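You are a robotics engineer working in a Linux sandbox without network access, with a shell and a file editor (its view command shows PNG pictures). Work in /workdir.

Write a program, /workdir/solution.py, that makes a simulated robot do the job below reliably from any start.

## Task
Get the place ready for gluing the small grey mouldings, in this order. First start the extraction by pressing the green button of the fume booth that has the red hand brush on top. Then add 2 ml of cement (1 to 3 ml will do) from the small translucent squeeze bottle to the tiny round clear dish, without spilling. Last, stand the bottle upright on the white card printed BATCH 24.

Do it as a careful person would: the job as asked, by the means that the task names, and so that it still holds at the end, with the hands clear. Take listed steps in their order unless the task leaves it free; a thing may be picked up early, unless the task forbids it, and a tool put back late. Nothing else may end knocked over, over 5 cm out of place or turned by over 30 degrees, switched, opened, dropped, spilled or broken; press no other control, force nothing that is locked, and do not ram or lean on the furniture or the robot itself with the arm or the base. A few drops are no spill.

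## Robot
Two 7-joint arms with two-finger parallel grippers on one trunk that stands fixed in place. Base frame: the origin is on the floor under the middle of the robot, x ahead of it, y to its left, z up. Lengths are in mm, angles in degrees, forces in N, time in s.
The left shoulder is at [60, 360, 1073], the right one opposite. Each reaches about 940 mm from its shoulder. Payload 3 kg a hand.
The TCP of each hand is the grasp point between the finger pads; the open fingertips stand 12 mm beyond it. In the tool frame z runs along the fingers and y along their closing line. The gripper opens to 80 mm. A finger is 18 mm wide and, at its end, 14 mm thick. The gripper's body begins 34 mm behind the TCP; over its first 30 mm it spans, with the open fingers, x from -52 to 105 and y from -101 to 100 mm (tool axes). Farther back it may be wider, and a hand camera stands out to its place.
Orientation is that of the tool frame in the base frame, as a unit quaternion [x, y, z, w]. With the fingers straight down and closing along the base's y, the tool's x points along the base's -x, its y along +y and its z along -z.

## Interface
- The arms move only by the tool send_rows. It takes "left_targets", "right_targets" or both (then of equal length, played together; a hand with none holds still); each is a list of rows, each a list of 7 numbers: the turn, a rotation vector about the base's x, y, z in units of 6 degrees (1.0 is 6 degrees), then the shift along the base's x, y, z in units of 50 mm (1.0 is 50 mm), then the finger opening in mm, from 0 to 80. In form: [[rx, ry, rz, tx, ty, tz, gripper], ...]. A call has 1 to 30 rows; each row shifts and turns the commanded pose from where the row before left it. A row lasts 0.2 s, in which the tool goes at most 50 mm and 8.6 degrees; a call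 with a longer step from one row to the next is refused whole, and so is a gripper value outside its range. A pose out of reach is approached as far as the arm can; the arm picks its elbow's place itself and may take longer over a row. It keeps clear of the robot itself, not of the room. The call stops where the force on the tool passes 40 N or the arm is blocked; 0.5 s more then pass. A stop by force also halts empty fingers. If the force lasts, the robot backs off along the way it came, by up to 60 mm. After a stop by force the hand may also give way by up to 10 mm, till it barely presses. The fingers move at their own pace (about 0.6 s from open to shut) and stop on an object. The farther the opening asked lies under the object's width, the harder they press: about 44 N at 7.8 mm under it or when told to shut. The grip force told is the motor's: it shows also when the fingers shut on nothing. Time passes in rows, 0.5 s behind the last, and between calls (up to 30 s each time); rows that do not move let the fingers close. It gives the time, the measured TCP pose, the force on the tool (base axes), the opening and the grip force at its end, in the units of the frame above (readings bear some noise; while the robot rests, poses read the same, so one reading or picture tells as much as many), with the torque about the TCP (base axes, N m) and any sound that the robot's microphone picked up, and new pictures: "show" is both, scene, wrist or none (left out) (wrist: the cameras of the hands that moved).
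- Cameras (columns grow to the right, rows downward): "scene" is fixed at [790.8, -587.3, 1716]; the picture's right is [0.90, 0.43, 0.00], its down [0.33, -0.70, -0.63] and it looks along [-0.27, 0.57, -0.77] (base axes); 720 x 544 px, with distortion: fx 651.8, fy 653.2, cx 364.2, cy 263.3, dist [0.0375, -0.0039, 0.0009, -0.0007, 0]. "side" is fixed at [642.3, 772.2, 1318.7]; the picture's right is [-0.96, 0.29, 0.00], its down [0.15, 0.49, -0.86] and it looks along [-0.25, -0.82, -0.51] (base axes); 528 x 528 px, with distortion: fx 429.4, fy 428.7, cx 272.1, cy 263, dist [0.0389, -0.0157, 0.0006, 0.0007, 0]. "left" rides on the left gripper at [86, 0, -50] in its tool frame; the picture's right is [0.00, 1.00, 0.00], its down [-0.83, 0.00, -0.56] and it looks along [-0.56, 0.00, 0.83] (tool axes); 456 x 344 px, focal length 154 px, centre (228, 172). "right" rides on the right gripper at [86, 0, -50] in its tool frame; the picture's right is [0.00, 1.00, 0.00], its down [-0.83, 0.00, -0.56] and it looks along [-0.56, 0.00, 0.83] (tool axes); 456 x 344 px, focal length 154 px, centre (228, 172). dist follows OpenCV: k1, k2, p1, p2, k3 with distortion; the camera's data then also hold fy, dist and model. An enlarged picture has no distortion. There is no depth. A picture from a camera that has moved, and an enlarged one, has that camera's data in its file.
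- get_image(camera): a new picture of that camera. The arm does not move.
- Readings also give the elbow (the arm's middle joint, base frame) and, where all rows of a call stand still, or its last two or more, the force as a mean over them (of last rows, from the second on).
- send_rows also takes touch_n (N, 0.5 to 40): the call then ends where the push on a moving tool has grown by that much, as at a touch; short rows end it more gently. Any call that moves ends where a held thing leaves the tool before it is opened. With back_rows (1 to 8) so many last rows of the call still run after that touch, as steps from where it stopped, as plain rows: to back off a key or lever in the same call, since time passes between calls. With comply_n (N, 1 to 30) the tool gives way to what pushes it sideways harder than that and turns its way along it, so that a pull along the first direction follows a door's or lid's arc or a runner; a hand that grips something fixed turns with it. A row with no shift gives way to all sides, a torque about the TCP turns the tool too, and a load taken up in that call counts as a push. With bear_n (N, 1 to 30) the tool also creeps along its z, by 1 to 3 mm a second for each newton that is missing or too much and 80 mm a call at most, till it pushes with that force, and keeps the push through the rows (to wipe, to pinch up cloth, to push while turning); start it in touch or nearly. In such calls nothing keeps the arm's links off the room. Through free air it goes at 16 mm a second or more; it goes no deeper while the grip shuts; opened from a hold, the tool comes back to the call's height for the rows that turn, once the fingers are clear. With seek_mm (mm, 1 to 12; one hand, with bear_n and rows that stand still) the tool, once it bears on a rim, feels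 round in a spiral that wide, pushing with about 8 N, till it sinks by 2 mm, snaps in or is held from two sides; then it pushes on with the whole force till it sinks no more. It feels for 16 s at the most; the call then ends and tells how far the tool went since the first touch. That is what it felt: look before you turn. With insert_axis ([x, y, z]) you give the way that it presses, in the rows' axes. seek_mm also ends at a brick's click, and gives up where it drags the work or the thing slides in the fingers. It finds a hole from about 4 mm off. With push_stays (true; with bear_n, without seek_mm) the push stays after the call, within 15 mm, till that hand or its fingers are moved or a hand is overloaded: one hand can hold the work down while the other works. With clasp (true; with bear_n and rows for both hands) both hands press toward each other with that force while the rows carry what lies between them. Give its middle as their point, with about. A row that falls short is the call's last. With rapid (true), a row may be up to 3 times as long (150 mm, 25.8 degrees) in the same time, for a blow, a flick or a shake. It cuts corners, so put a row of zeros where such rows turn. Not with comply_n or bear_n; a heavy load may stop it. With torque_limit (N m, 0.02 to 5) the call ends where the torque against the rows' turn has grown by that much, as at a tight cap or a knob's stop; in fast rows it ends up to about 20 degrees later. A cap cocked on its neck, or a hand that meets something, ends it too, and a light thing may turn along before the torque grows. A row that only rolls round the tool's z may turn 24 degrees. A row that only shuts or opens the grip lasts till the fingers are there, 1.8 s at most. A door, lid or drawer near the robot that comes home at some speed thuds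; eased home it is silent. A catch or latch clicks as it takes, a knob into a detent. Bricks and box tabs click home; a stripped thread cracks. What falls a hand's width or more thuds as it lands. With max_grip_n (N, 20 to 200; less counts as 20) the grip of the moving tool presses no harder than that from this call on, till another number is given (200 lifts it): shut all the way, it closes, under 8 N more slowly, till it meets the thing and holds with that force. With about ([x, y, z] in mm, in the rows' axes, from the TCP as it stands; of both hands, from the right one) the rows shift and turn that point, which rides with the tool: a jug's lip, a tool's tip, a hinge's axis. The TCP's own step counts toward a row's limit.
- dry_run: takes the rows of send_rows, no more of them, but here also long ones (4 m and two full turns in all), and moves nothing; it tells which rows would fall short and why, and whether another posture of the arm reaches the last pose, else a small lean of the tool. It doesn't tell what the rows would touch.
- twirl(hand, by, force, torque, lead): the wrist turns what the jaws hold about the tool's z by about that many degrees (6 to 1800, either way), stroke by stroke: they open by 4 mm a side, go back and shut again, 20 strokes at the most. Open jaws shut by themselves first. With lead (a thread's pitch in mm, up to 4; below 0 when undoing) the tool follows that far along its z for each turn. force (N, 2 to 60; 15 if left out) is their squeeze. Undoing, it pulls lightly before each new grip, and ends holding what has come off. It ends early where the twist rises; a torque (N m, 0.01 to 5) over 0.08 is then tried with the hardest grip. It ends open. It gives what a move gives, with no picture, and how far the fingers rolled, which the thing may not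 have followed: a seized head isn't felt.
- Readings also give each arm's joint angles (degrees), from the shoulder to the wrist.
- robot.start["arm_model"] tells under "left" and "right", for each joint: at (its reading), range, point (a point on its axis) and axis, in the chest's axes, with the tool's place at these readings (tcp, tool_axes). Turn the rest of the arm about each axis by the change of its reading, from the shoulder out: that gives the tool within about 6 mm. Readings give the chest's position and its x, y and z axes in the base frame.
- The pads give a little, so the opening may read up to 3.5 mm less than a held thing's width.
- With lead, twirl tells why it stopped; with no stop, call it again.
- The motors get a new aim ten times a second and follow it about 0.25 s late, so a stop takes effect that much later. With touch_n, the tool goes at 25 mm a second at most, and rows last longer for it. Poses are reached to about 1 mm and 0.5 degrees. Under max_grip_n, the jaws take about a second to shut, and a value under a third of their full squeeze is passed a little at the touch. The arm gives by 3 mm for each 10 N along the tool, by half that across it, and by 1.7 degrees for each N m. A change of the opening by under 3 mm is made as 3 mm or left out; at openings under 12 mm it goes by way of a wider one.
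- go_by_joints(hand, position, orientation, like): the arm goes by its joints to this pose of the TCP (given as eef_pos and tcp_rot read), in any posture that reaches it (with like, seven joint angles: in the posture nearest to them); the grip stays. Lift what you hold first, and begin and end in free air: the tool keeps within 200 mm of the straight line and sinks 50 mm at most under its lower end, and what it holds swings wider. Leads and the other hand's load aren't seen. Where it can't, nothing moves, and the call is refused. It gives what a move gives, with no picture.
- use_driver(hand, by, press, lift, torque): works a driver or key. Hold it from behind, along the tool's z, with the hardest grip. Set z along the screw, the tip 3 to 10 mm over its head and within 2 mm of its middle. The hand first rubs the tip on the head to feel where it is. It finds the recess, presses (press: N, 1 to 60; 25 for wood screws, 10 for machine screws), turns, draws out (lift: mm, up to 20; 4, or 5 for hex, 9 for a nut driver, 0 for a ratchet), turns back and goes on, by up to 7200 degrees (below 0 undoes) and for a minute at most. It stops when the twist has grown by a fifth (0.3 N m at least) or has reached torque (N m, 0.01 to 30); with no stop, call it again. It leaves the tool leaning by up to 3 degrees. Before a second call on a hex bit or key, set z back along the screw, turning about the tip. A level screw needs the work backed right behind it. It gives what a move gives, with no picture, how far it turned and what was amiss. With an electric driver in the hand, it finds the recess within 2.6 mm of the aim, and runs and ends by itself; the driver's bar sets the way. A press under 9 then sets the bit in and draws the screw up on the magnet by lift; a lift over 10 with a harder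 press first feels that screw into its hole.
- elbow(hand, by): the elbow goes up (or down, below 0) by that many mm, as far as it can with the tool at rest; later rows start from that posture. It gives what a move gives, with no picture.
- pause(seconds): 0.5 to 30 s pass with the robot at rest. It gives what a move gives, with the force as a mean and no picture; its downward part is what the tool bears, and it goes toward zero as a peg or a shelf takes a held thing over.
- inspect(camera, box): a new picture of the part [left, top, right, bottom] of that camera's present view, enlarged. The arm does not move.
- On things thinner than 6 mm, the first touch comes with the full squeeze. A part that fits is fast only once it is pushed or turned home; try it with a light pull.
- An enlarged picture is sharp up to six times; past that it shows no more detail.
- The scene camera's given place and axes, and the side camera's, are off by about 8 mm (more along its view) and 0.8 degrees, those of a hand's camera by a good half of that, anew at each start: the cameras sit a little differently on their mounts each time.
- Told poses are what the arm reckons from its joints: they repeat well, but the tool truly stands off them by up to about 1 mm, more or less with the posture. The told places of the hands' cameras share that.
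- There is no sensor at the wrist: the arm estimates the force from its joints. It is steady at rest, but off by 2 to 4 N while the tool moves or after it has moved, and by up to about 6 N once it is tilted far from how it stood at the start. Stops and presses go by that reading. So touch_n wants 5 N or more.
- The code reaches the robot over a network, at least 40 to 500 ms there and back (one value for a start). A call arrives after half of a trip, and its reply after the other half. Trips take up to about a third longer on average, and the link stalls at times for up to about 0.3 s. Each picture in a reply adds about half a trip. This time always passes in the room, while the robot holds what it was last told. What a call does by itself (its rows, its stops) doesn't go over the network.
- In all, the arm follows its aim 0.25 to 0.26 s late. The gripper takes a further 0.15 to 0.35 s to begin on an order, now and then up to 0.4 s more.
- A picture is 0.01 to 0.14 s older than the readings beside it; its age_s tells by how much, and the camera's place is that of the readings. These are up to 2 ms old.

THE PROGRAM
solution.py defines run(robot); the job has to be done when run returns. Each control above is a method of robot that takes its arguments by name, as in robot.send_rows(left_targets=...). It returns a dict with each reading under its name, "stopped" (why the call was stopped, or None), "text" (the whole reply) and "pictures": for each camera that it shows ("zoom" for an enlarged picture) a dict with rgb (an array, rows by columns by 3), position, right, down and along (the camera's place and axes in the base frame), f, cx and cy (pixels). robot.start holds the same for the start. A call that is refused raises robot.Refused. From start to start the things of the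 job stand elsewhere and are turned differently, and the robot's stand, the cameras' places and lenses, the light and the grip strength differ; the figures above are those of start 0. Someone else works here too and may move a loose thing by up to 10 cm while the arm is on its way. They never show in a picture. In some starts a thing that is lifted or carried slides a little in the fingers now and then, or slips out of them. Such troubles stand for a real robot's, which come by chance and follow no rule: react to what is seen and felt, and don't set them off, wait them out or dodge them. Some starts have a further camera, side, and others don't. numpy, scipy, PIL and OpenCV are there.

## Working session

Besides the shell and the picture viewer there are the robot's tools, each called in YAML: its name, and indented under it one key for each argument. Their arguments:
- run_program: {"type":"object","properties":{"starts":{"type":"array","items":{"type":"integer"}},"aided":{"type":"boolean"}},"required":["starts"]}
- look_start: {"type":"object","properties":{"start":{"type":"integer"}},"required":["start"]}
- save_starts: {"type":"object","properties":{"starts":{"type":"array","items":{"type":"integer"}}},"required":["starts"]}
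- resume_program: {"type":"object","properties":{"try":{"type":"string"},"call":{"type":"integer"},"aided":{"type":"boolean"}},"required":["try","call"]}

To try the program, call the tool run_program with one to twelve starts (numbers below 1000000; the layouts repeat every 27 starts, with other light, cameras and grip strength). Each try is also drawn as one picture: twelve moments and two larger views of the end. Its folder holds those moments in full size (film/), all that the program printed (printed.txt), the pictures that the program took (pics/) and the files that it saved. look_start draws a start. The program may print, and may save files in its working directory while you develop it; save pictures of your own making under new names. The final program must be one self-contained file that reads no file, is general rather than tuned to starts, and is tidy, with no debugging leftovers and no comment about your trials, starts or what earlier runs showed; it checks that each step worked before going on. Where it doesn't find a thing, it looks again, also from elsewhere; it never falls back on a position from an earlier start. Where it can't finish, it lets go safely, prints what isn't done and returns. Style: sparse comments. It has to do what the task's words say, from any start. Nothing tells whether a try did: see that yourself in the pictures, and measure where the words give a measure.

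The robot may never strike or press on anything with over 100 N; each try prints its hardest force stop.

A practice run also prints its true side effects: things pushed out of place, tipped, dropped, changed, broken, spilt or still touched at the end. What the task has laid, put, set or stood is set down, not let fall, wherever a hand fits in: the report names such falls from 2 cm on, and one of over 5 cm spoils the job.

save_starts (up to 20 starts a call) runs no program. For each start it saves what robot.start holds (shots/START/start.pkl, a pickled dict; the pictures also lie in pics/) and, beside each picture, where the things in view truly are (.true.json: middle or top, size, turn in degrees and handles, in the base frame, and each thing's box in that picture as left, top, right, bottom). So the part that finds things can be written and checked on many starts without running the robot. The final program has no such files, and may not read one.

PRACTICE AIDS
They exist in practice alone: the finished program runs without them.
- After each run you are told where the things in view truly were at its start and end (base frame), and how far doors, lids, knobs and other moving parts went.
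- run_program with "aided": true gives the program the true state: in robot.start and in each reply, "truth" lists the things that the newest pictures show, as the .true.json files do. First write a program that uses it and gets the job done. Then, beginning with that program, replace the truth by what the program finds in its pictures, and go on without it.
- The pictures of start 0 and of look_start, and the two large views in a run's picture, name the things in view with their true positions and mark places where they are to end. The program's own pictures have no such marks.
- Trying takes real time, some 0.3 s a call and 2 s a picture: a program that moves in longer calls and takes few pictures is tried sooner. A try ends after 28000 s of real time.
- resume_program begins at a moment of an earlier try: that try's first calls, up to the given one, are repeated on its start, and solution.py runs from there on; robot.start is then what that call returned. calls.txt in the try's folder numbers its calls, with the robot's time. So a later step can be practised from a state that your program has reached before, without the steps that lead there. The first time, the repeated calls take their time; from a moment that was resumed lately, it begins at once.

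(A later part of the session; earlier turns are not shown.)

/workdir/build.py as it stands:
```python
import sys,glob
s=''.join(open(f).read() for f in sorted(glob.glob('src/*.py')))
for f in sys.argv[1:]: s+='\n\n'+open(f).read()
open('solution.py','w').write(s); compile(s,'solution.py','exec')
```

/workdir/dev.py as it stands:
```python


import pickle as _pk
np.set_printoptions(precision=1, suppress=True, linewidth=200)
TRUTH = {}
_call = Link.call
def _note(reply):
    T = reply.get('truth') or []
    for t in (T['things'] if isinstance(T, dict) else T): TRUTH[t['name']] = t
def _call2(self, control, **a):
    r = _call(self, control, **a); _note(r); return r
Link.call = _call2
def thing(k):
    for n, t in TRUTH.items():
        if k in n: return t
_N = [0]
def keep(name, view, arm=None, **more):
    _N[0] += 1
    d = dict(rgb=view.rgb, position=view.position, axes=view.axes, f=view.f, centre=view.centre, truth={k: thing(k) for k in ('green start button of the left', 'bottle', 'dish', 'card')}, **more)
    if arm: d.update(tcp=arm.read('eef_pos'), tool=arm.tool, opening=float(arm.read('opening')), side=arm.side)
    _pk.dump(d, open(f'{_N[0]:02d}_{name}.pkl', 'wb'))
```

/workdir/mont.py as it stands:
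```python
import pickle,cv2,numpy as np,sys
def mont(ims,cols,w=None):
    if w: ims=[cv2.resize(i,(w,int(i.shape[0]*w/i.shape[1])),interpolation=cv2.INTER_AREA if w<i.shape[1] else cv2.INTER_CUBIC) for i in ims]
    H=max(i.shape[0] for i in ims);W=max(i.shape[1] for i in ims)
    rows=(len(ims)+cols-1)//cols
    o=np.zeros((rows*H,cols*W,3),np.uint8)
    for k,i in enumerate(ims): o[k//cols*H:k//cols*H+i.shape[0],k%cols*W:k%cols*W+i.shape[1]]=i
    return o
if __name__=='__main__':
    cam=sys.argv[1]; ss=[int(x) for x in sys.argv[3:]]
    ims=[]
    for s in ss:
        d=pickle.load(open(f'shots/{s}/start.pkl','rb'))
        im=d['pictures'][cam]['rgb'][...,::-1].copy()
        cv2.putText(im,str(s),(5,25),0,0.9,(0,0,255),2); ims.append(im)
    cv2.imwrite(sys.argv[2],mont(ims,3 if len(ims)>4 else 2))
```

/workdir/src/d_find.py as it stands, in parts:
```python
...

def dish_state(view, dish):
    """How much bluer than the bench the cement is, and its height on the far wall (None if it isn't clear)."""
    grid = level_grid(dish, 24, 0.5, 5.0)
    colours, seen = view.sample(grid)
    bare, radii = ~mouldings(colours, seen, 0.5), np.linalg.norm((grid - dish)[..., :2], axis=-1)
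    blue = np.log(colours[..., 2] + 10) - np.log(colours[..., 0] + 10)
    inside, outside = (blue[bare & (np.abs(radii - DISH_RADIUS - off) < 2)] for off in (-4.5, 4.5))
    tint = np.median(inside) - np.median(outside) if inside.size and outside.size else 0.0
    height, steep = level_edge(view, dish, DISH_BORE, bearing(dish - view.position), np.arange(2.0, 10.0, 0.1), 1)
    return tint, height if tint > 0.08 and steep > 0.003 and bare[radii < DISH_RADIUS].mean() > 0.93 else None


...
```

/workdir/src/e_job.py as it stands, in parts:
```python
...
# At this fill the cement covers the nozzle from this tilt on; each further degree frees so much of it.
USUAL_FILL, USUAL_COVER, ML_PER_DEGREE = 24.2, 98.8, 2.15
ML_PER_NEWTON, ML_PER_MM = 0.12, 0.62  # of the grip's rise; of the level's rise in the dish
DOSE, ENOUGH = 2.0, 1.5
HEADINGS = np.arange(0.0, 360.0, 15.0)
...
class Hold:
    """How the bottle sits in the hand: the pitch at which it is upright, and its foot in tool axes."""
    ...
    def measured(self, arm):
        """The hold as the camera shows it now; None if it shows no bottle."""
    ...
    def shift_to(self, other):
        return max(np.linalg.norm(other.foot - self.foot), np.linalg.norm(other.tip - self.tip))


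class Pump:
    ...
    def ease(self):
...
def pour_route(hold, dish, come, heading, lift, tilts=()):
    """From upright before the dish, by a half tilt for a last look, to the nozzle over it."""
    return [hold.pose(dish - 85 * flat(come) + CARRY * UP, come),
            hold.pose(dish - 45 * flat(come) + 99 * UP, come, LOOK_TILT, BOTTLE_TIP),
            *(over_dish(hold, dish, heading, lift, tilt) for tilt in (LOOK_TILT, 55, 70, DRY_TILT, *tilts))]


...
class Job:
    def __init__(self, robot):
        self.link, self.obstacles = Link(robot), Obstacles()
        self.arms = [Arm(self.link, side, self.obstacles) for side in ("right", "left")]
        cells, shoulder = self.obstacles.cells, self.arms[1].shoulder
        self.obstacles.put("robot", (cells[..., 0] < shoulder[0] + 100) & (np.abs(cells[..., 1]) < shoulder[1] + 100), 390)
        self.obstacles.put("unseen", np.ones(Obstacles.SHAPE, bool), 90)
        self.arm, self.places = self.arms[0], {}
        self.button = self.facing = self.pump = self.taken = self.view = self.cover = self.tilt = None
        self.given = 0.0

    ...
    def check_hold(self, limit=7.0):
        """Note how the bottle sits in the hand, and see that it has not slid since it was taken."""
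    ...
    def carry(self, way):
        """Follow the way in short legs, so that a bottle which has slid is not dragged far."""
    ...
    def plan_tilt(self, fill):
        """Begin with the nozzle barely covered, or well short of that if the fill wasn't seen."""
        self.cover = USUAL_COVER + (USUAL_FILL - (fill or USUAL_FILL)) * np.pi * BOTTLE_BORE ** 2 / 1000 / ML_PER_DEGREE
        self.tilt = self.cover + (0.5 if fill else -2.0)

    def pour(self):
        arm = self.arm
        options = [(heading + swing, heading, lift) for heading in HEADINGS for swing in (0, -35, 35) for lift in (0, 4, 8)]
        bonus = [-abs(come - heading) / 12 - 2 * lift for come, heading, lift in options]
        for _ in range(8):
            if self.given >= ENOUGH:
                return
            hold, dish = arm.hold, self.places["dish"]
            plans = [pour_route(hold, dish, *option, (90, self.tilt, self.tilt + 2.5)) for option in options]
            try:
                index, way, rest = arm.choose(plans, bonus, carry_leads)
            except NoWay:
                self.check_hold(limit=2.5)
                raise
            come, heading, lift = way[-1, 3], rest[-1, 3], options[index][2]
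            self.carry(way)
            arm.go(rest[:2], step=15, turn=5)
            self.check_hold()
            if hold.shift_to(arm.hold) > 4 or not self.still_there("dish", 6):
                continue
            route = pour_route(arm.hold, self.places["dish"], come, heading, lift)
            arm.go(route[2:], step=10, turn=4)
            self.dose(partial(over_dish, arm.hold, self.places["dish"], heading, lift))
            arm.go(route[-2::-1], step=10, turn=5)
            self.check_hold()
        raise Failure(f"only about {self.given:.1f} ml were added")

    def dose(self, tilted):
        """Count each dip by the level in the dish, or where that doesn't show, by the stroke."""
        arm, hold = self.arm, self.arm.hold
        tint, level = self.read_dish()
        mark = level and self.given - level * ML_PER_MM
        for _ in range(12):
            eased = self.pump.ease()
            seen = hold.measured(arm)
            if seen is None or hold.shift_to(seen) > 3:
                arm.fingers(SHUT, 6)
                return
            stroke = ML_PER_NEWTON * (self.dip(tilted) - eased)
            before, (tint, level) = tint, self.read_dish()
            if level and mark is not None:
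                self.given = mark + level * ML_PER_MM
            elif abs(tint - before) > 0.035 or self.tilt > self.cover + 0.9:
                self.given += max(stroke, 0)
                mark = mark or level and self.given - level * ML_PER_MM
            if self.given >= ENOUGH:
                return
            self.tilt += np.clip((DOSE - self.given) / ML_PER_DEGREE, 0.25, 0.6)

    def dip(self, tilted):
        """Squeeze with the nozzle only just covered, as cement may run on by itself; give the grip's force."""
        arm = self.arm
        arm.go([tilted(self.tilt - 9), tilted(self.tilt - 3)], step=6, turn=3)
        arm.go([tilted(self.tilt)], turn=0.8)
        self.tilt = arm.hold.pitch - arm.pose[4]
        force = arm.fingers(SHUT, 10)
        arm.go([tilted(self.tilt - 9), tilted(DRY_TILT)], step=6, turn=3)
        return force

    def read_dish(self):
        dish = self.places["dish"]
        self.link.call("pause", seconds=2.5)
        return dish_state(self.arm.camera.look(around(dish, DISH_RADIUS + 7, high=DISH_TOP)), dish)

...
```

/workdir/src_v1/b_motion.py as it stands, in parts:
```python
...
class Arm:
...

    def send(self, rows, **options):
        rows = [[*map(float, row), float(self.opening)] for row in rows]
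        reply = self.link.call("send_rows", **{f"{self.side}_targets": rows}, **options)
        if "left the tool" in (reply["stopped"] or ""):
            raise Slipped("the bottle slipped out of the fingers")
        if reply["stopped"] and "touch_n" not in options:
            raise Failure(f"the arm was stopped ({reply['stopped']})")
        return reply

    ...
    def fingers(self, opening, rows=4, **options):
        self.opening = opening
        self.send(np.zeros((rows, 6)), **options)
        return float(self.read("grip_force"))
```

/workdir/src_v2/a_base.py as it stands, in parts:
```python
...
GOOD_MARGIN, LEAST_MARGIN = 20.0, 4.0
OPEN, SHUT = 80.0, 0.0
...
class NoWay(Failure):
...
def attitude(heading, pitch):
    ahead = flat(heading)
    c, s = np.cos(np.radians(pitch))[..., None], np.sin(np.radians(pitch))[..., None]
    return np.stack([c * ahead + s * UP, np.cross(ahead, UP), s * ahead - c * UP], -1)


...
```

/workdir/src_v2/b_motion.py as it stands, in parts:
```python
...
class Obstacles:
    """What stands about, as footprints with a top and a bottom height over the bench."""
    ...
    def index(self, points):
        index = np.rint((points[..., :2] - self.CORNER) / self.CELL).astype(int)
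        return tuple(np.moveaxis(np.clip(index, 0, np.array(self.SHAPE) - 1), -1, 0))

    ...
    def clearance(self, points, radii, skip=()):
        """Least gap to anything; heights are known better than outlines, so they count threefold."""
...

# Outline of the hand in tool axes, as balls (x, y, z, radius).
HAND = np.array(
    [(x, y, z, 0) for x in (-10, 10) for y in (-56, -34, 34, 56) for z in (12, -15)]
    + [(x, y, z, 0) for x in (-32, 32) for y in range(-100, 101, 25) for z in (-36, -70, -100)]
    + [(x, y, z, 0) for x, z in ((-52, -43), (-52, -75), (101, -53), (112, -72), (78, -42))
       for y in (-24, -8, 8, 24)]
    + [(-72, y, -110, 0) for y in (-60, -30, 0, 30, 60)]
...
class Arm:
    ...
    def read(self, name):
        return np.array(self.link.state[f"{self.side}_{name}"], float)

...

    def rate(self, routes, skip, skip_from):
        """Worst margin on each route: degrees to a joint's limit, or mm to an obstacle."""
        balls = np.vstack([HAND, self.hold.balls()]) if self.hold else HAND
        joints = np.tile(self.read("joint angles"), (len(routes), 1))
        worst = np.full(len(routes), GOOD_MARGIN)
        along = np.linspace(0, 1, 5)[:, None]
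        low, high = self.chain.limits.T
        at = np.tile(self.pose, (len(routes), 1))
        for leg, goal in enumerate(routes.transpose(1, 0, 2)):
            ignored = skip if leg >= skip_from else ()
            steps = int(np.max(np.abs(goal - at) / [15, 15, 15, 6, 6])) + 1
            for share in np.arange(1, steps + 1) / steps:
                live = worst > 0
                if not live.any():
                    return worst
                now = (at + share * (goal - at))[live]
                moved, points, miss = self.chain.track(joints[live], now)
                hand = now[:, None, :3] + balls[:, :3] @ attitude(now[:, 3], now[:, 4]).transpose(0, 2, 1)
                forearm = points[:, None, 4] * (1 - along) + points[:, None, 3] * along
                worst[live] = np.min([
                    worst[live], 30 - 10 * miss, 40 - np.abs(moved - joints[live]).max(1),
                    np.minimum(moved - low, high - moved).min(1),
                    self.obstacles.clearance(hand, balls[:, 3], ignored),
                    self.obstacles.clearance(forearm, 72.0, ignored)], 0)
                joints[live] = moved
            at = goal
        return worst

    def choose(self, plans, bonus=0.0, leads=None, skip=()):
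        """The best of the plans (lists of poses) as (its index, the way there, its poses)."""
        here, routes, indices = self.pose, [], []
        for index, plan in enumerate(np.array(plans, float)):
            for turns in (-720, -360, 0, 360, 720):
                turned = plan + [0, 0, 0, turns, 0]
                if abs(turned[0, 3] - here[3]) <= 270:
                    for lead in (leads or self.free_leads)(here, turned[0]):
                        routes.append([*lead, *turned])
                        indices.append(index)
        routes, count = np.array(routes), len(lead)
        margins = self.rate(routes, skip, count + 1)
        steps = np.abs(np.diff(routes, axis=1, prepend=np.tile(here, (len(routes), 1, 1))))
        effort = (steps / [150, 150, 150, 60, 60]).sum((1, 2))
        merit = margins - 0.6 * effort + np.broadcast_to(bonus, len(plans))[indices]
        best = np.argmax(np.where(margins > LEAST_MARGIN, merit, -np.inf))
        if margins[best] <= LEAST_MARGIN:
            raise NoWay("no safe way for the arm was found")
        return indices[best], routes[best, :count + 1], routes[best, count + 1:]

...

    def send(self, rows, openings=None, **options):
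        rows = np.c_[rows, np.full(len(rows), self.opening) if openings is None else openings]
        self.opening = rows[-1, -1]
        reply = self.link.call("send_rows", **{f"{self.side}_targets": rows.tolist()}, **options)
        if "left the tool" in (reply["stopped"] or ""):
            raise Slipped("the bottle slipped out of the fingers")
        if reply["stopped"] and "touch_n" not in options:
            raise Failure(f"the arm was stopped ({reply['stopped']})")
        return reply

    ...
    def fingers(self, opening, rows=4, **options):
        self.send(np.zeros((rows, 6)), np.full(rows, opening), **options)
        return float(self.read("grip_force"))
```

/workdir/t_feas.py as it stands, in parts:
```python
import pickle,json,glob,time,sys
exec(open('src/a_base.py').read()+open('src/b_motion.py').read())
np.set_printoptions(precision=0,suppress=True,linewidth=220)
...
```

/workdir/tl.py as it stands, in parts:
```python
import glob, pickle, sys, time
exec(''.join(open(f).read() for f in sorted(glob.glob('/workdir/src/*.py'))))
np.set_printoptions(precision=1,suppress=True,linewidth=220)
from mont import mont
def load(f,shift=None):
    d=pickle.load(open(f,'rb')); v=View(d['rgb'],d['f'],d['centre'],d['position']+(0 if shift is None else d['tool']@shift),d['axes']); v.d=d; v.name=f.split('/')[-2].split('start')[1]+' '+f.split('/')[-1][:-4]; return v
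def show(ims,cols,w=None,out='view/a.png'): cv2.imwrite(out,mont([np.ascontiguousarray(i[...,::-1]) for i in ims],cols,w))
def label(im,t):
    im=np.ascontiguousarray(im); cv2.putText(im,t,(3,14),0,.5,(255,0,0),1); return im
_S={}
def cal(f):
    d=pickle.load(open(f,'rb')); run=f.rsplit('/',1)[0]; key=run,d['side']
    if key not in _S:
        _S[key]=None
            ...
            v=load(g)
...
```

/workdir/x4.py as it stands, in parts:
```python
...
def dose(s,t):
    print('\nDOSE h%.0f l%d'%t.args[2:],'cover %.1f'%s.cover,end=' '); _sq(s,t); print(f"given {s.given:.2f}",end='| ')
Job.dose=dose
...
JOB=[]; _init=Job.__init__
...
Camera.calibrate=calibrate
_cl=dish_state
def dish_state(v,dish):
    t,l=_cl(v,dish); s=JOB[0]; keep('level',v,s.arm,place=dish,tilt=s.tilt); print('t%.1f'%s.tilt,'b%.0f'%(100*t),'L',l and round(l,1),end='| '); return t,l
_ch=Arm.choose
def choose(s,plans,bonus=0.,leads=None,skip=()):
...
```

```bash
cd /workdir && cat runs/046_start114/printed.txt; cat > t_nw.py <<'EOF'
from tl import *
import types
d=pickle.load(open(sys.argv[1],'rb'))
class R: pass
r=R(); r.start=d['start']
job=Job(r); job.link.state.update(d['state']); job.obstacles.layers=d['layers']
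print(d['places'], d['hold'], list(d['layers']))
for a in job.arms: print(a.side,a.pose,a.read('joint angles'),a.shoulder)
arm=[a for a in job.arms if a.read('opening')<60][0]
hold=Hold(d['hold']['pitch'],d['hold']['foot'],d['hold']['grasped']); arm.hold=hold
dish=d['places']['dish']
# map
im=np.full((*Obstacles.SHAPE,3),255,np.uint8)
cols=dict(unseen=(200,200,200),robot=(90,90,90),sill=(200,200,255),booth=(0,0,200),tray=(230,200,0),bin=(0,120,255),clutter=(0,120,0),dish=(255,0,0))
for n,c in cols.items():
    if n in d['layers']: im[d['layers'][n][0]==0]=c
for n,p in d['places'].items():
    i,j=job.obstacles.index(p); cv2.putText(im,n[0],(int(j),int(i)),0,.5,(255,0,255),1)
cv2.imwrite('view/a.png',cv2.resize(im[::-1,::-1,::-1][50:450,100:700],None,fx=2,fy=2))
for heading in np.arange(0,360,15.):
    out=[]
    for lift in (0,4,8,12):
        route=np.array(pour_route(hold,dish,heading,heading,lift,(90,99.3,101.8)))
        balls=np.vstack([HAND,hold.balls()])
        hand=route[:,None,:3]+balls[:,:3]@attitude(route[:,3],route[:,4]).transpose(0,2,1)
        out.append(job.obstacles.clearance(hand,balls[:,3]).round())
    print(heading,out[0],out[2],np.linalg.norm(route[:,:3]-arm.shoulder,axis=1).round())
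EOF
python t_nw.py runs/046_start114/noway.dat
```

```text
survey| 39 b 0.63 e0.9 | 44 c 0.79 e0.4 | 51 d 0.74 e1.3 | 55 b 0.43 e0.7 | .17.0 .NOWAY| .Not done: adding the cement, standing the bottle on the card; no safe way for the arm was found.
ASIDE| notouch -0.2| .78 b 0.41 e1.1 | {'bottle': array([596.3,  59.1, 750. ]), 'card': array([362.6, 233.8, 750. ]), 'dish': array([784.1, 255.9, 750. ])} {'pitch': np.float64(65.9613764511826), 'foot': array([-34.4,  -0.2,  15.2]), 'grasped': np.float64(65.9613764511826), 'axes': array([[ 0.4,  0. ,  0.9],
       [ 0. , -1. ,  0. ],
       [ 0.9,  0. , -0.4]]), 'tip': array([ 41.4,  -0.2, -18.6])} ['robot', 'booth', 'lintel', 'sill', 'tray', 'bin', 'unseen', 'clutter', 'dish']
right [ 400.7 -470.2 1211.7 -179.9    0.1] [-56.2 -42.1  26.9 131.5  17.6  87.6 -36.5] [  60.1 -360.2 1073. ]
left [596.5  58.6 807.7  74.9  65.9] [ 43.4  55.6   1.9  81.7 -53.6  91.3 -35.9] [  60.1  359.8 1073. ]
0.0 [28. 30. 29. 14.  0.  0.  0.  0. -1.] [28. 30. 50. 38. 24. 12.  6.  8. -1.] [700. 709. 736. 730. 729. 730. 733. 734. 734.]
15.0 [28. 30. 29. 14.  0.  0.  0.  0. -1.] [28. 30. 53. 38. 24. 15.  6.  7. -1.] [706. 714. 739. 734. 733. 734. 737. 738. 738.]
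30.0 [28. 30. 29. 14.  0.  6.  0.  0.  0.] [28. 30. 53. 38. 24. 15.  6.  3.  3.] [718. 724. 744. 740. 740. 742. 744. 745. 745.]
45.0 [28. 30. 29. 14.  7.  9.  0.  0.  0.] [28. 30. 53. 38. 24. 15. 12. 12.  3.] [734. 738. 751. 749. 750. 752. 755. 755. 756.]
60.0 [28. 30. 29. 14.  0.  0.  0.  0.  0.] [28. 30. 53. 38. 24. 15.  6.  9.  0.] [753. 754. 760. 760. 762. 764. 767. 768. 768.]
75.0 [28. 30. 29. 22. 16. 10.  0.  0.  0.] [28. 30. 53. 38. 24. 20. 19.  9.  0.] [773. 772. 769. 771. 775. 777. 781. 781. 781.]
90.0 [28. 38. 32. 29. 24. 25.  3.  0.  0.] [28. 38. 48. 38. 37. 25. 18. 12.  0.] [794. 789. 779. 783. 788. 791. 794. 795. 794.]
105.0 [28. 20. 23. 21. 19. 15.  0.  0.  0.] [28. 20. 23. 21. 19. 19. 18.  9.  0.] [813. 806. 788. 794. 800. 804. 807. 807. 807.]
120.0 [  9. -22.  -7.  15.  18.  11.  11.   0.   0.] [  9. -22.  -7.  15.  24.  17.  11.   9.   0.] [830. 821. 796. 804. 811. 815. 819. 819. 818.]
135.0 [  3. -52. -31.   5.   3.   0.   0.   0.   0.] [  3. -52. -31.   5.   3.   0.   0.   3.   0.] [844. 833. 802. 812. 820. 824. 828. 828. 827.]
150.0 [-37. -52. -52. -10.   0.   3.   1.   3.   0.] [-37. -52. -52. -10.   0.   3.   6.  13.   9.] [853. 841. 807. 818. 826. 830. 834. 834. 833.]
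165.0 [-52. -52. -52. -19.   0.   9.  12.   8.   0.] [-52. -52. -52. -19.   0.   9.  24.  22.  18.] [858. 845. 809. 820. 829. 833. 837. 837. 837.]
180.0 [-52. -52. -52. -22.   0.  18.  12.   8.   0.] [-52. -52. -52. -22.   0.  19.  19.  19.  18.] [858. 845. 809. 820. 829. 833. 837. 837. 836.]
195.0 [-40. -52. -52. -19.   6.   6.   6.   6.   0.] [-40. -52. -52. -19.   6.   6.   6.   6.   6.] [852. 840. 806. 817. 825. 830. 833. 833. 833.]
210.0 [-27. -28. -30. -10.   3.   0.   0.   0.   0.] [-27. -28. -30. -10.   3.   6.   0.   0.   0.] [843. 832. 802. 811. 819. 823. 827. 827. 826.]
225.0 [-25.   0.   0.   0.   0.   0.   0.   0.   0.] [-25.   0.   0.   0.   0.   3.   0.   0.   0.] [829. 819. 795. 803. 810. 814. 817. 817. 817.]
240.0 [-12.   0.   0.   0.   0.   0.   0.   0.   0.] [-12.   0.   0.   0.   0.   0.   0.   0.   0.] [812. 805. 787. 793. 799. 802. 806. 806. 806.]
255.0 [-27.   0.   9.   0.   0.   0.   0.   0.   0.] [-27.   0.   9.   5.   0.   0.   0.   0.   0.] [792. 788. 777. 782. 786. 789. 793. 793. 793.]
270.0 [-27.   0.  18.   3.   0.   0.   0.   0.   0.] [-27.   0.  18.   5.   0.   0.   0.   0.   0.] [771. 770. 768. 770. 773. 776. 779. 779. 779.]
285.0 [-18.   0.  18.   0.   0.   0.   0.   0.   0.] [-18.   0.  19.   5.   0.   0.   0.   0.   0.] [751. 752. 759. 758. 760. 763. 766. 766. 766.]
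300.0 [ 0.  0. 20.  3.  0.  0.  0.  0.  0.] [ 0.  0. 22.  5.  0.  0.  0.  0.  0.] [732. 736. 750. 748. 749. 750. 753. 754. 754.]
315.0 [ 0.  0. 20.  9.  0.  0.  0.  0.  0.] [ 0.  0. 28. 10.  0.  0.  0.  0.  0.] [716. 723. 743. 739. 739. 741. 743. 744. 744.]
330.0 [ 0. 12. 20. 14. 10.  0.  0.  0.  0.] [ 0. 12. 31. 21. 15.  6.  0.  0.  0.] [705. 713. 738. 733. 732. 734. 736. 737. 737.]
345.0 [ 3. 25. 29. 14.  0.  0.  0.  0.  0.] [ 3. 25. 42. 36. 24.  6.  0.  3.  3.] [700. 709. 736. 730. 729. 730. 733. 734. 734.]
```

View /workdir/view/a.png

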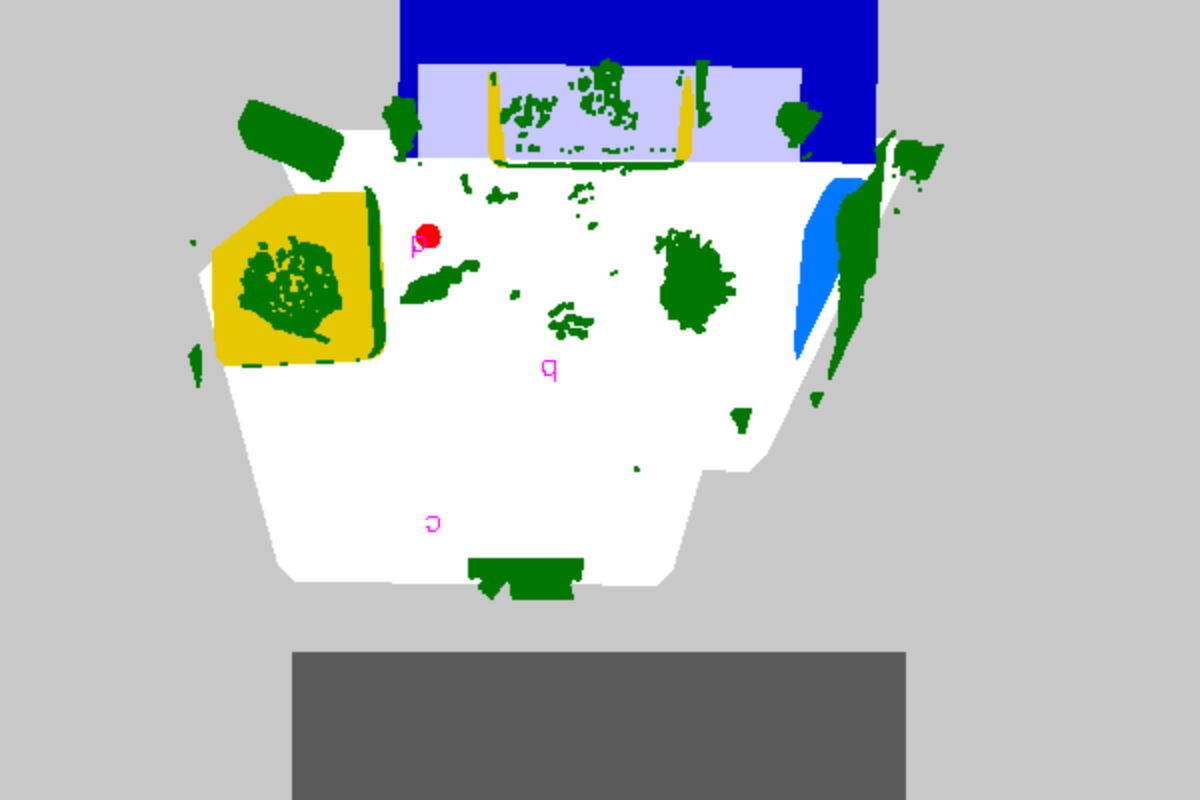

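```bash
cd /workdir && cat >> t_nw.py <<'EOF'
print()
L=dict(job.obstacles.layers)
for heading in np.arange(-30,200,7.5):
  s=''
  for lift in (0,4,8):
    route=np.array(pour_route(hold,dish,heading,heading,lift,(90,99.3,101.8)))[-2:]
    balls=np.vstack([HAND,hold.balls()])
    hand=route[:,None,:3]+balls[:,:3]@attitude(route[:,3],route[:,4]).transpose(0,2,1)
    s+=f' | l{lift} '
    for n in L:
        job.obstacles.layers={n:L[n]}
        c=job.obstacles.clearance(hand[:,:,None],balls[:,3][:,None])
        k=c.min(0).argmin()
        if c.min()<8: s+=f"{n[:4]} {c.min():.0f} {balls[k,:3].round().astype(int).tolist()} z{hand[-1,k,2]-750:.0f} "
  print(heading,s)
EOF
python t_nw.py runs/046_start114/noway.dat | tail -32; ls runs/046_start114 runs/046_start114/film | head -50
```

```text
-30.0  | l0 tray 0 [-10, -56, 12] z22 clut 0 [10, -56, 12] z10  | l4 tray 0 [-10, -56, 12] z26 clut 7 [10, -56, 12] z14  | l8 tray 0 [10, -56, 12] z18 
-22.5  | l0 tray 0 [-10, -56, 12] z22 clut 0 [10, 34, 12] z10  | l4 tray 0 [-10, -56, 12] z26 clut 7 [10, -56, 12] z14  | l8 tray 0 [10, -56, 12] z18 
-15.0  | l0 tray 0 [-10, -56, 12] z22 clut 0 [10, 34, 12] z10  | l4 tray 0 [-10, -56, 12] z26 clut 7 [10, -56, 12] z14  | l8 tray 3 [10, -56, 12] z18 
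-7.5  | l0 boot 3 [0, 0, -215] z200 tray 3 [-10, -56, 12] z22 clut 0 [10, 34, 12] z10  | l4 boot 3 [0, 0, -215] z204 lint 8 [0, 0, -215] z204 tray 3 [-10, -56, 12] z26 clut 7 [10, 34, 12] z14  | l8 boot 3 [0, 0, -215] z208 lint 5 [0, 0, -215] z208 tray 4 [-10, -56, 12] z30 
0.0  | l0 boot -1 [0, 0, -215] z200 clut 0 [10, 34, 12] z10  | l4 boot -1 [0, 0, -215] z204 lint 8 [0, 0, -215] z204 clut 5 [15, 15, 9] z14  | l8 boot -1 [0, 0, -215] z208 lint 5 [0, 0, -215] z208 
7.5  | l0 boot -3 [0, 0, -215] z200 clut 0 [10, 34, 12] z10  | l4 boot -3 [0, 0, -215] z204 lint 8 [0, 0, -215] z204 clut 5 [15, 15, 9] z14  | l8 boot -3 [0, 0, -215] z208 lint 5 [0, 0, -215] z208 
15.0  | l0 boot -1 [0, 0, -215] z200 clut 0 [10, 56, 12] z10  | l4 boot -1 [0, 0, -215] z204 clut 5 [15, 15, 9] z14  | l8 boot -1 [0, 0, -215] z208 clut 6 [18, 0, 15] z12 
22.5  | l0 boot 2 [0, 0, -215] z200 clut 0 [10, -34, 12] z10  | l4 boot 2 [0, 0, -215] z204 clut 3 [18, 0, 15] z8  | l8 boot 2 [0, 0, -215] z208 clut 3 [18, 0, 15] z12 
30.0  | l0 boot 5 [0, 0, -215] z200 clut 0 [10, -56, 12] z10 dish 7 [32, 0, -4] z10  | l4 boot 5 [0, 0, -215] z204 clut 3 [18, 0, 15] z8  | l8 boot 5 [0, 0, -215] z208 clut 3 [18, 0, 15] z12 
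37.5  | l0 clut 0 [10, -56, 12] z10  | l4 clut 5 [15, -15, 9] z14  | l8 clut 6 [18, 0, 15] z12 
45.0  | l0 tray 3 [112, -24, -72] z19 clut 0 [10, -56, 12] z10  | l4 tray 3 [112, -24, -72] z23 clut 5 [15, -15, 9] z14  | l8 tray 3 [112, -24, -72] z27 
52.5  | l0 tray 0 [112, -24, -72] z19 clut 0 [10, -56, 12] z10  | l4 tray 0 [112, -24, -72] z23 clut 6 [15, -15, 9] z14  | l8 tray 0 [112, -24, -72] z27 
60.0  | l0 tray 0 [112, -24, -72] z19 clut 0 [10, -56, 12] z10  | l4 tray 0 [112, -24, -72] z23 clut 7 [10, -56, 12] z14  | l8 tray 0 [112, -24, -72] z27 
67.5  | l0 tray 0 [112, -24, -72] z19 clut 0 [10, -56, 12] z10  | l4 tray 0 [112, -24, -72] z23 clut 7 [10, -56, 12] z14  | l8 tray 0 [112, -24, -72] z27 
75.0  | l0 tray 0 [112, -24, -72] z19 clut 0 [10, -56, 12] z10  | l4 tray 0 [112, -24, -72] z23 clut 7 [10, -56, 12] z14  | l8 tray 0 [112, -24, -72] z27 
82.5  | l0 tray 0 [112, -24, -72] z19 clut 0 [10, -56, 12] z10  | l4 tray 0 [112, -24, -72] z23 clut 7 [10, -56, 12] z14  | l8 tray 0 [112, -24, -72] z27 
90.0  | l0 tray 0 [112, -24, -72] z19 clut 3 [10, -56, 12] z10  | l4 tray 0 [112, -24, -72] z23 clut 7 [10, -56, 12] z14  | l8 tray 0 [112, -24, -72] z27 
97.5  | l0 tray 0 [112, -24, -72] z19 clut 0 [10, -56, 12] z10  | l4 tray 0 [112, -24, -72] z23 clut 7 [10, -56, 12] z14  | l8 tray 0 [112, -24, -72] z27 
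105.0  | l0 tray 0 [112, -24, -72] z19 clut 0 [10, -56, 12] z10  | l4 tray 0 [112, -24, -72] z23 clut 7 [10, -56, 12] z14  | l8 tray 0 [112, -24, -72] z27 
112.5  | l0 tray 0 [112, 8, -72] z19 clut 6 [10, -56, 12] z10  | l4 tray 0 [112, 8, -72] z23 clut 7 [10, -56, 12] z14  | l8 tray 0 [112, 8, -72] z27 
120.0  | l0 tray 0 [112, 8, -72] z19  | l4 tray 0 [112, 8, -72] z23  | l8 tray 0 [112, 8, -72] z27 
127.5  | l0 boot 4 [-32, 100, -36] z74 tray 0 [112, 24, -72] z19  | l4 boot 4 [-32, 100, -36] z78 tray 0 [112, 24, -72] z23  | l8 boot 4 [-32, 100, -36] z82 tray 0 [112, 24, -72] z27 
135.0  | l0 boot 3 [-32, 100, -36] z74 tray 0 [112, 24, -72] z19 clut 3 [-24, 0, 34] z13  | l4 boot 3 [-32, 100, -36] z78 tray 0 [112, 24, -72] z23  | l8 boot 3 [-32, 100, -36] z82 tray 0 [112, 24, -72] z27 
142.5  | l0 tray 3 [112, 24, -72] z19 clut 0 [-24, 0, 34] z13  | l4 tray 3 [112, 24, -72] z23 clut 6 [101, -24, -53] z14  | l8 tray 3 [112, 24, -72] z27 
150.0  | l0 clut 0 [101, -24, -53] z10  | l4 clut 6 [101, -24, -53] z14  | l8 
157.5  | l0 clut 0 [101, -24, -53] z10  | l4 clut 6 [101, -24, -53] z14  | l8 
165.0  | l0 clut 0 [101, -24, -53] z10  | l4 clut 6 [101, -24, -53] z14  | l8 
172.5  | l0 clut 0 [101, -24, -53] z10  | l4 clut 6 [101, -24, -53] z14  | l8 
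180.0  | l0 clut 0 [101, -24, -53] z10  | l4 clut 6 [101, -24, -53] z14  | l8 
187.5  | l0 clut 0 [101, -24, -53] z10  | l4 clut 6 [101, -24, -53] z14  | l8 
195.0  | l0 tray 6 [-10, 56, 12] z22 clut 0 [101, -24, -53] z10  | l4 tray 6 [-10, 56, 12] z26 clut 6 [101, -24, -53] z14  | l8 tray 6 [10, 56, 12] z18 
runs/046_start114:
01_survey.pkl
02_survey.pkl
03_bottle.pkl
04_card.pkl
05_dish.pkl
06_bottle.pkl
07_hold.pkl
08_hold.pkl
09_hold.pkl
10_hold.pkl
11_bottle.pkl
calls.txt
film
film.png
noway.dat
pics
printed.txt
solution.py

runs/046_start114/film:
00_0s.png
01_5s.png
02_21s.png
03_29s.png
04_34s.png
05_39s.png
06_51s.png
07_58s.png
08_63s.png
09_70s.png
10_85s.png
11_85s.png
```

```bash
cd /workdir && for d in runs/045* runs/046*; do echo "== $d"; grep -h DOSE $d/printed.txt | sed 's/given \([0-9.]*\)|.*/given \1/' | cut -c1-420; done
```

```text
== runs/045_start109
DOSE h-315 l4 fill 24.9 crowded t98.8 L None| t98.8 L None| t98.8 L None| (8.8) 16.2 (9.0) .16.6 t99.0 L None| t99.0 L None| t99.0 L None| (9.0) .17.0 t99.7 L None| t99.7 L None| t99.7 L None| given 1.87
== runs/045_start112
DOSE h255 l0 fill 24.6  t99.0 L 4.5| (9.1) 16.9 (9.0) 16.6 (11.4) .17.3 t98.8 L None| t98.8 L None| t98.8 L None| (11.6) .17.3 t99.2 L 6.4| (11.9) .17.2 t99.4 L 7.8| given 2.19
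== runs/045_start113
DOSE h0 l0 fill 24.4  t99.1 L 3.5| (8.4) 15.9 (8.0) 15.9 (11.5) .15.8 t99.4 L None| t99.4 L None| t99.4 L None| (10.8) .15.9 t99.9 L 5.3| (11.3) .16.2 t100.1 L 5.9| (11.4) .15.8 t100.4 L 7.0| given 2.10
== runs/045_start137
DOSE h-105 l0 fill 24.1  t99.3 L 3.9| (19.5) 19.1 (16.2) 19.5 (12.6) .19.6 t99.2 L 5.3| (11.9) .19.5 t99.6 L 6.5| (12.3) .19.5 t99.9 L 7.3| given 1.94
== runs/046_start111
DOSE h45 l4 cover 98.4 t98.9 b2 L None| (9.8) 17.8 (11.6) .18.3 t98.7 b2 L None| (11.3) .18.0 t99.1 b8 L None| (11.7) .18.0 t99.6 b9 L None| given 1.56
== runs/046_start114
== runs/046_start116
DOSE h-90 l0 cover 99.1 t99.6 b10 L 4.9| (10.2) 19.5 (13.0) .19.5 t99.6 b3 L None| (13.2) .19.0 t100.2 b10 L 7.1| (13.6) .19.5 t100.3 b11 L 8.2| given 2.05
== runs/046_start117
DOSE h-270 l4 cover 98.8 t99.3 b12 L None| (10.6) 20.5 (13.9) .20.4 t99.5 b5 L None| (14.1) .20.8 t100.3 b12 L 5.5| given 1.58
== runs/046_start118
DOSE h75 l4 cover 98.6 t99.1 b9 L 4.5| (7.6) 17.7 (9.5) 17.6 (11.7) .17.9 t98.8 b2 L None| (9.6) 18.4 (11.7) h3.4 p69 [-35.7  -0.1  13.5]|18.6 given 0.74
DOSE h75 l4 cover 98.6 t99.4 b3 L None| (12.1) h3.1 p71 [-36.3  -0.1  13. ]|17.9 given 0.74
DOSE h75 l4 cover 98.6 t99.4 b3 L None| (11.8) h4.5 p78 [-37.6  -0.    7.7]|18.2 given 0.74
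DOSE h75 l4 cover 98.6 t99.4 b3 L None| (5.0) 17.6 (6.8) 18.1 (11.6) .17.3 t99.3 b9 L 6.0| (11.5) .18.5 t99.5 b10 L 7.4| given 2.30
== runs/046_start119
DOSE h45 l0 cover 99.1 t99.6 b10 L None| (11.5) .18.0 t99.5 b3 L None| (11.5) .17.8 t100.1 b11 L 8.3| given 1.54
== runs/046_start120
DOSE h-120 l8 cover 98.8 t99.3 b13 L 4.3| (8.1) 15.0 (11.0) .15.7 t99.2 b4 L None| (11.3) 16.6 (8.6) .16.2 t100.1 b13 L 6.2| (11.3) .16.1 t100.5 b14 L 7.0| given 1.67
== runs/046_start122
DOSE h-330 l0 cover 98.8 t96.8 b10 L None| (14.2) 20.3 (11.9) .19.9 t96.7 b10 L None| (14.4) .20.1 t97.3 b10 L None| (14.6) 20.6 (14.6) 20.3 (10.8) .20.4 t98.3 b10 L None| (10.8) 20.4 (14.5) 20.4 (11.3) .20.5 t98.9 b10 L None| (11.4) .19.8 t99.3 b11 L None| (11.4) .20.7 t99.9 b11 L None| (11.5) .20.6 t100.1 b10 L None| given 2.21
```

```bash
cd /workdir && cp -r src src_v3 && python - <<'EOF'
import re
def sub(f,a,b):
    s=open(f).read(); assert s.count(a)==1,(f,a,s.count(a)); open(f,'w').write(s.replace(a,b))
f='src/b_motion.py'
sub(f,'''# Outline of the hand in tool axes, as balls (x, y, z, radius).
HAND = np.array(
    [(x, y, z, 0) for x in (-10, 10) for y in (-56, -34, 34, 56) for z in (12, -15)]
    + [(x, y, z, 0) for x in (-32, 32)''','''# Outline of the hand without its fingers in tool axes, as balls (x, y, z, radius).
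HAND = np.array(
    [(x, y, z, 0) for x in (-32, 32)''')
sub(f,'''    def rate(self, routes, skip, skip_from):
        """Worst margin on each route: degrees to a joint's limit, or mm to an obstacle."""
        balls = np.vstack([HAND, self.hold.balls()]) if self.hold else HAND
        joints''','''    def clearance(self, poses, skip):
        """The gap between the hand, with what it holds, and the obstacles at each of the poses."""
        half = max(self.opening, self.read("opening")) / 2
        fingers = [(x, side * (half + y), z, 0) for x in (-10, 10) for side in (-1, 1) for y in (-6, 16) for z in (12, -15)]
        balls = np.vstack([HAND, fingers, *([self.hold.balls()] if self.hold else [])])
        points = poses[:, None, :3] + balls[:, :3] @ attitude(poses[:, 3], poses[:, 4]).transpose(0, 2, 1)
        return self.obstacles.clearance(points, balls[:, 3], skip)

    def rate(self, routes, skip, skip_from):
        """Worst margin on each route: degrees to a joint's limit, or mm to an obstacle."""
        joints''')
sub(f,'''                hand = now[:, None, :3] + balls[:, :3] @ attitude(now[:, 3], now[:, 4]).transpose(0, 2, 1)
''','')
sub(f,'''                    self.obstacles.clearance(hand, balls[:, 3], ignored),
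                    self.obstacles.clearance(forearm, 72.0, ignored)], 0)''','''                    self.clearance(now, ignored), self.obstacles.clearance(forearm, 72.0, ignored)], 0)''')
sub(f,'''        for index, plan in enumerate(np.array(plans, float)):
            for turns in (-720, -360, 0, 360, 720):
''','''        for index, plan in enumerate(np.array(plans, float)):
            if self.clearance(plan, skip).min() <= LEAST_MARGIN:
                continue
            for turns in (-720, -360, 0, 360, 720):
''')
sub(f,'''        routes, count = np.array(routes), len(lead)
''','''        if not routes:
            raise NoWay("there is no room for the hand")
        routes, count = np.array(routes), len(lead)
''')
sub(f,'''    def send(self, rows, openings=None, **options):
        rows = np.c_[rows, np.full(len(rows), self.opening) if openings is None else openings]
        self.opening = rows[-1, -1]
''','''    def send(self, rows, **options):
        rows = np.c_[rows, np.full(len(rows), self.opening)]
''')
sub(f,'''        self.send(np.zeros((rows, 6)), np.full(rows, opening), **options)
''','''        self.opening = opening
        self.send(np.zeros((rows, 6)), **options)
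''')
f='src/d_find.py'
sub(f,'''def dish_state(view, dish):
    """How much bluer than the bench the cement is, and its height on the far wall (None if it isn't clear)."""''','''def dish_level(view, dish):
    """The bluish cement's height on the dish's far wall; None if it isn't clear."""''')
sub(f,'''    return tint, height if tint''','''    return height if tint''')
f='src/e_job.py'
s=open(f).read()
i,j=s.index('    def dose(self'),s.index('    def dip(self')
s=s[:i]+'''    def dose(self, tilted):
        """Count each dip by its stroke and tilt, and put the count right by the dish's level where that shows."""
        arm, hold = self.arm, self.arm.hold
        level, base = self.read_dish(), None
        for _ in range(12):
            if level and base is None:
                base = level - self.given / ML_PER_MM
            eased = self.pump.ease()
            seen = hold.measured(arm)
            if seen is None or hold.shift_to(seen) > 3:
                arm.fingers(SHUT, 6)
                return
            stroke = ML_PER_NEWTON * max(self.dip(tilted) - eased, 0)
            expected = np.clip(ML_PER_DEGREE * (self.tilt - self.cover) - self.pumped, 0, stroke)
            self.pumped += expected
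            self.given += expected
            level = self.read_dish()
            if level and base is not None:
                self.given = max((level - base) * ML_PER_MM, self.pumped - GREATEST_LAG)
            if self.given >= ENOUGH:
                return
            self.tilt = min(self.tilt + 0.6, self.cover + (DOSE + 0.2 + self.pumped - self.given) / ML_PER_DEGREE)

'''+s[j:]
open(f,'w').write(s)
sub(f,'return dish_state(','return dish_level(')
sub(f,'DOSE, ENOUGH = 2.0, 1.5','DOSE, ENOUGH, GREATEST_LAG = 2.0, 1.45, 1.2')
sub(f,'self.given = 0.0','self.given = self.pumped = 0.0')
sub(f,'USUAL_FILL, USUAL_COVER, ML_PER_DEGREE = 24.2, 98.8, 2.15','USUAL_FILL, USUAL_COVER, ML_PER_DEGREE = 24.2, 98.8, 2.15')
sub(f,'''        options = [(heading + swing, heading, lift) for heading in HEADINGS for swing in (0, -35, 35) for lift in (0, 4, 8)]
        bonus = [-abs(come - heading) / 12 - 2 * lift for come, heading, lift in options]
        for _ in range(8):
            if self.given >= ENOUGH:
                return
            hold, dish = arm.hold, self.places["dish"]
            plans = [pour_route(hold, dish, *option, (90, self.tilt, self.tilt + 2.5)) for option in options]
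            try:
                index, way, rest = arm.choose(plans, bonus, carry_leads)
            except NoWay:
                self.check_hold(limit=2.5)
                raise
            come, heading, lift = way[-1, 3], rest[-1, 3], options[index][2]
            self.carry(way)
''','''        for _ in range(8):
            if self.given >= ENOUGH:
                return
            hold = arm.hold
            way, rest, lift = self.plan_pour()
            come, heading = way[-1, 3], rest[-1, 3]
            self.carry(way)
''')
sub(f,'''    def pour(self):
''','''    def plan_pour(self):
        """The way to the dish, the poses over it and the nozzle's lift; in a tight spot, from a finer choice."""
        arm, tilts = self.arm, (90, self.tilt, self.tilt + 1.5)
        for step, swings, lifts in ((15, (0, -35, 35), (0, 4, 8)), (5, (0, -35, 35, -70, 70), (2, 5, 8, 12))):
            options = [(heading + swing, heading, lift) for heading in range(0, 360, step) for swing in swings for lift in lifts]
            plans = [pour_route(arm.hold, self.places["dish"], *option, tilts) for option in options]
            try:
                index, way, rest = arm.choose(plans, [-abs(a - b) / 12 - 2 * lift for a, b, lift in options], carry_leads)
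                return way, rest, options[index][2]
            except NoWay:
                self.check_hold(limit=2.5)
        raise NoWay("the bottle cannot be brought over the dish")

    def pour(self):
''')
f='x4.py'
sub(f,'''_cl=dish_state
def dish_state(v,dish):
    t,l=_cl(v,dish); s=JOB[0]; keep('level',v,s.arm,place=dish,tilt=s.tilt); print('t%.1f'%s.tilt,'b%.0f'%(100*t),'L',l and round(l,1),end='| '); return t,l''','''_cl=dish_level
def dish_level(v,dish):
    l=_cl(v,dish); s=JOB[0]; keep('level',v,s.arm,place=dish,tilt=s.tilt); print('t%.1f'%s.tilt,'L',l and round(l,1),end='| '); return l''')
sub(f,'''print(f"given {s.given:.2f}",end''','''print(f"given {s.given:.2f}/{s.pumped:.2f}",end''')
EOF
cat > t_nw2.py <<'EOF'
from tl import *
d=pickle.load(open(sys.argv[1],'rb'))
class R: pass
r=R(); r.start=d['start']
job=Job(r); job.link.state.update(d['state']); job.obstacles.layers=d['layers']; job.places=d['places']
job.arm=arm=[a for a in job.arms if a.read('opening')<60][0]; arm.opening=0
arm.hold=Hold(d['hold']['pitch'],d['hold']['foot'],d['hold']['grasped']); job.plan_tilt(24.2)
job.check_hold=lambda **k: print('level failed',time.time()-t)
t=time.time(); print(job.plan_pour(),time.time()-t)
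EOF
python t_nw2.py runs/046_start114/noway.dat
```

```text
level failed 0.2083597183227539
(array([[657.9, 129.9, 807.6,  57.5,  65.9],
       [719.2, 201.2, 807.6,  40. ,  66. ],
       [719.2, 201.2, 807.6,  40. ,  66. ]]), array([[728.4, 208.9, 813.1,  40. ,  28. ],
       [754.5, 230.8, 818. ,  40. ,  28. ],
       [747.4, 224.8, 809.4,  40. ,  11. ],
       [743.2, 221.3, 799.1,  40. ,  -4. ],
       [741.6, 220. , 791. ,  40. , -14. ],
       [741. , 219.5, 782. ,  40. , -24. ],
       [741.5, 219.9, 780.8,  40. , -33.3],
       [741.6, 220. , 781. ,  40. , -34.8]]), 5) 2.6292271614074707
```

```bash
cd /workdir && python build.py dev.py x4.py
```

```text
(no output)
```

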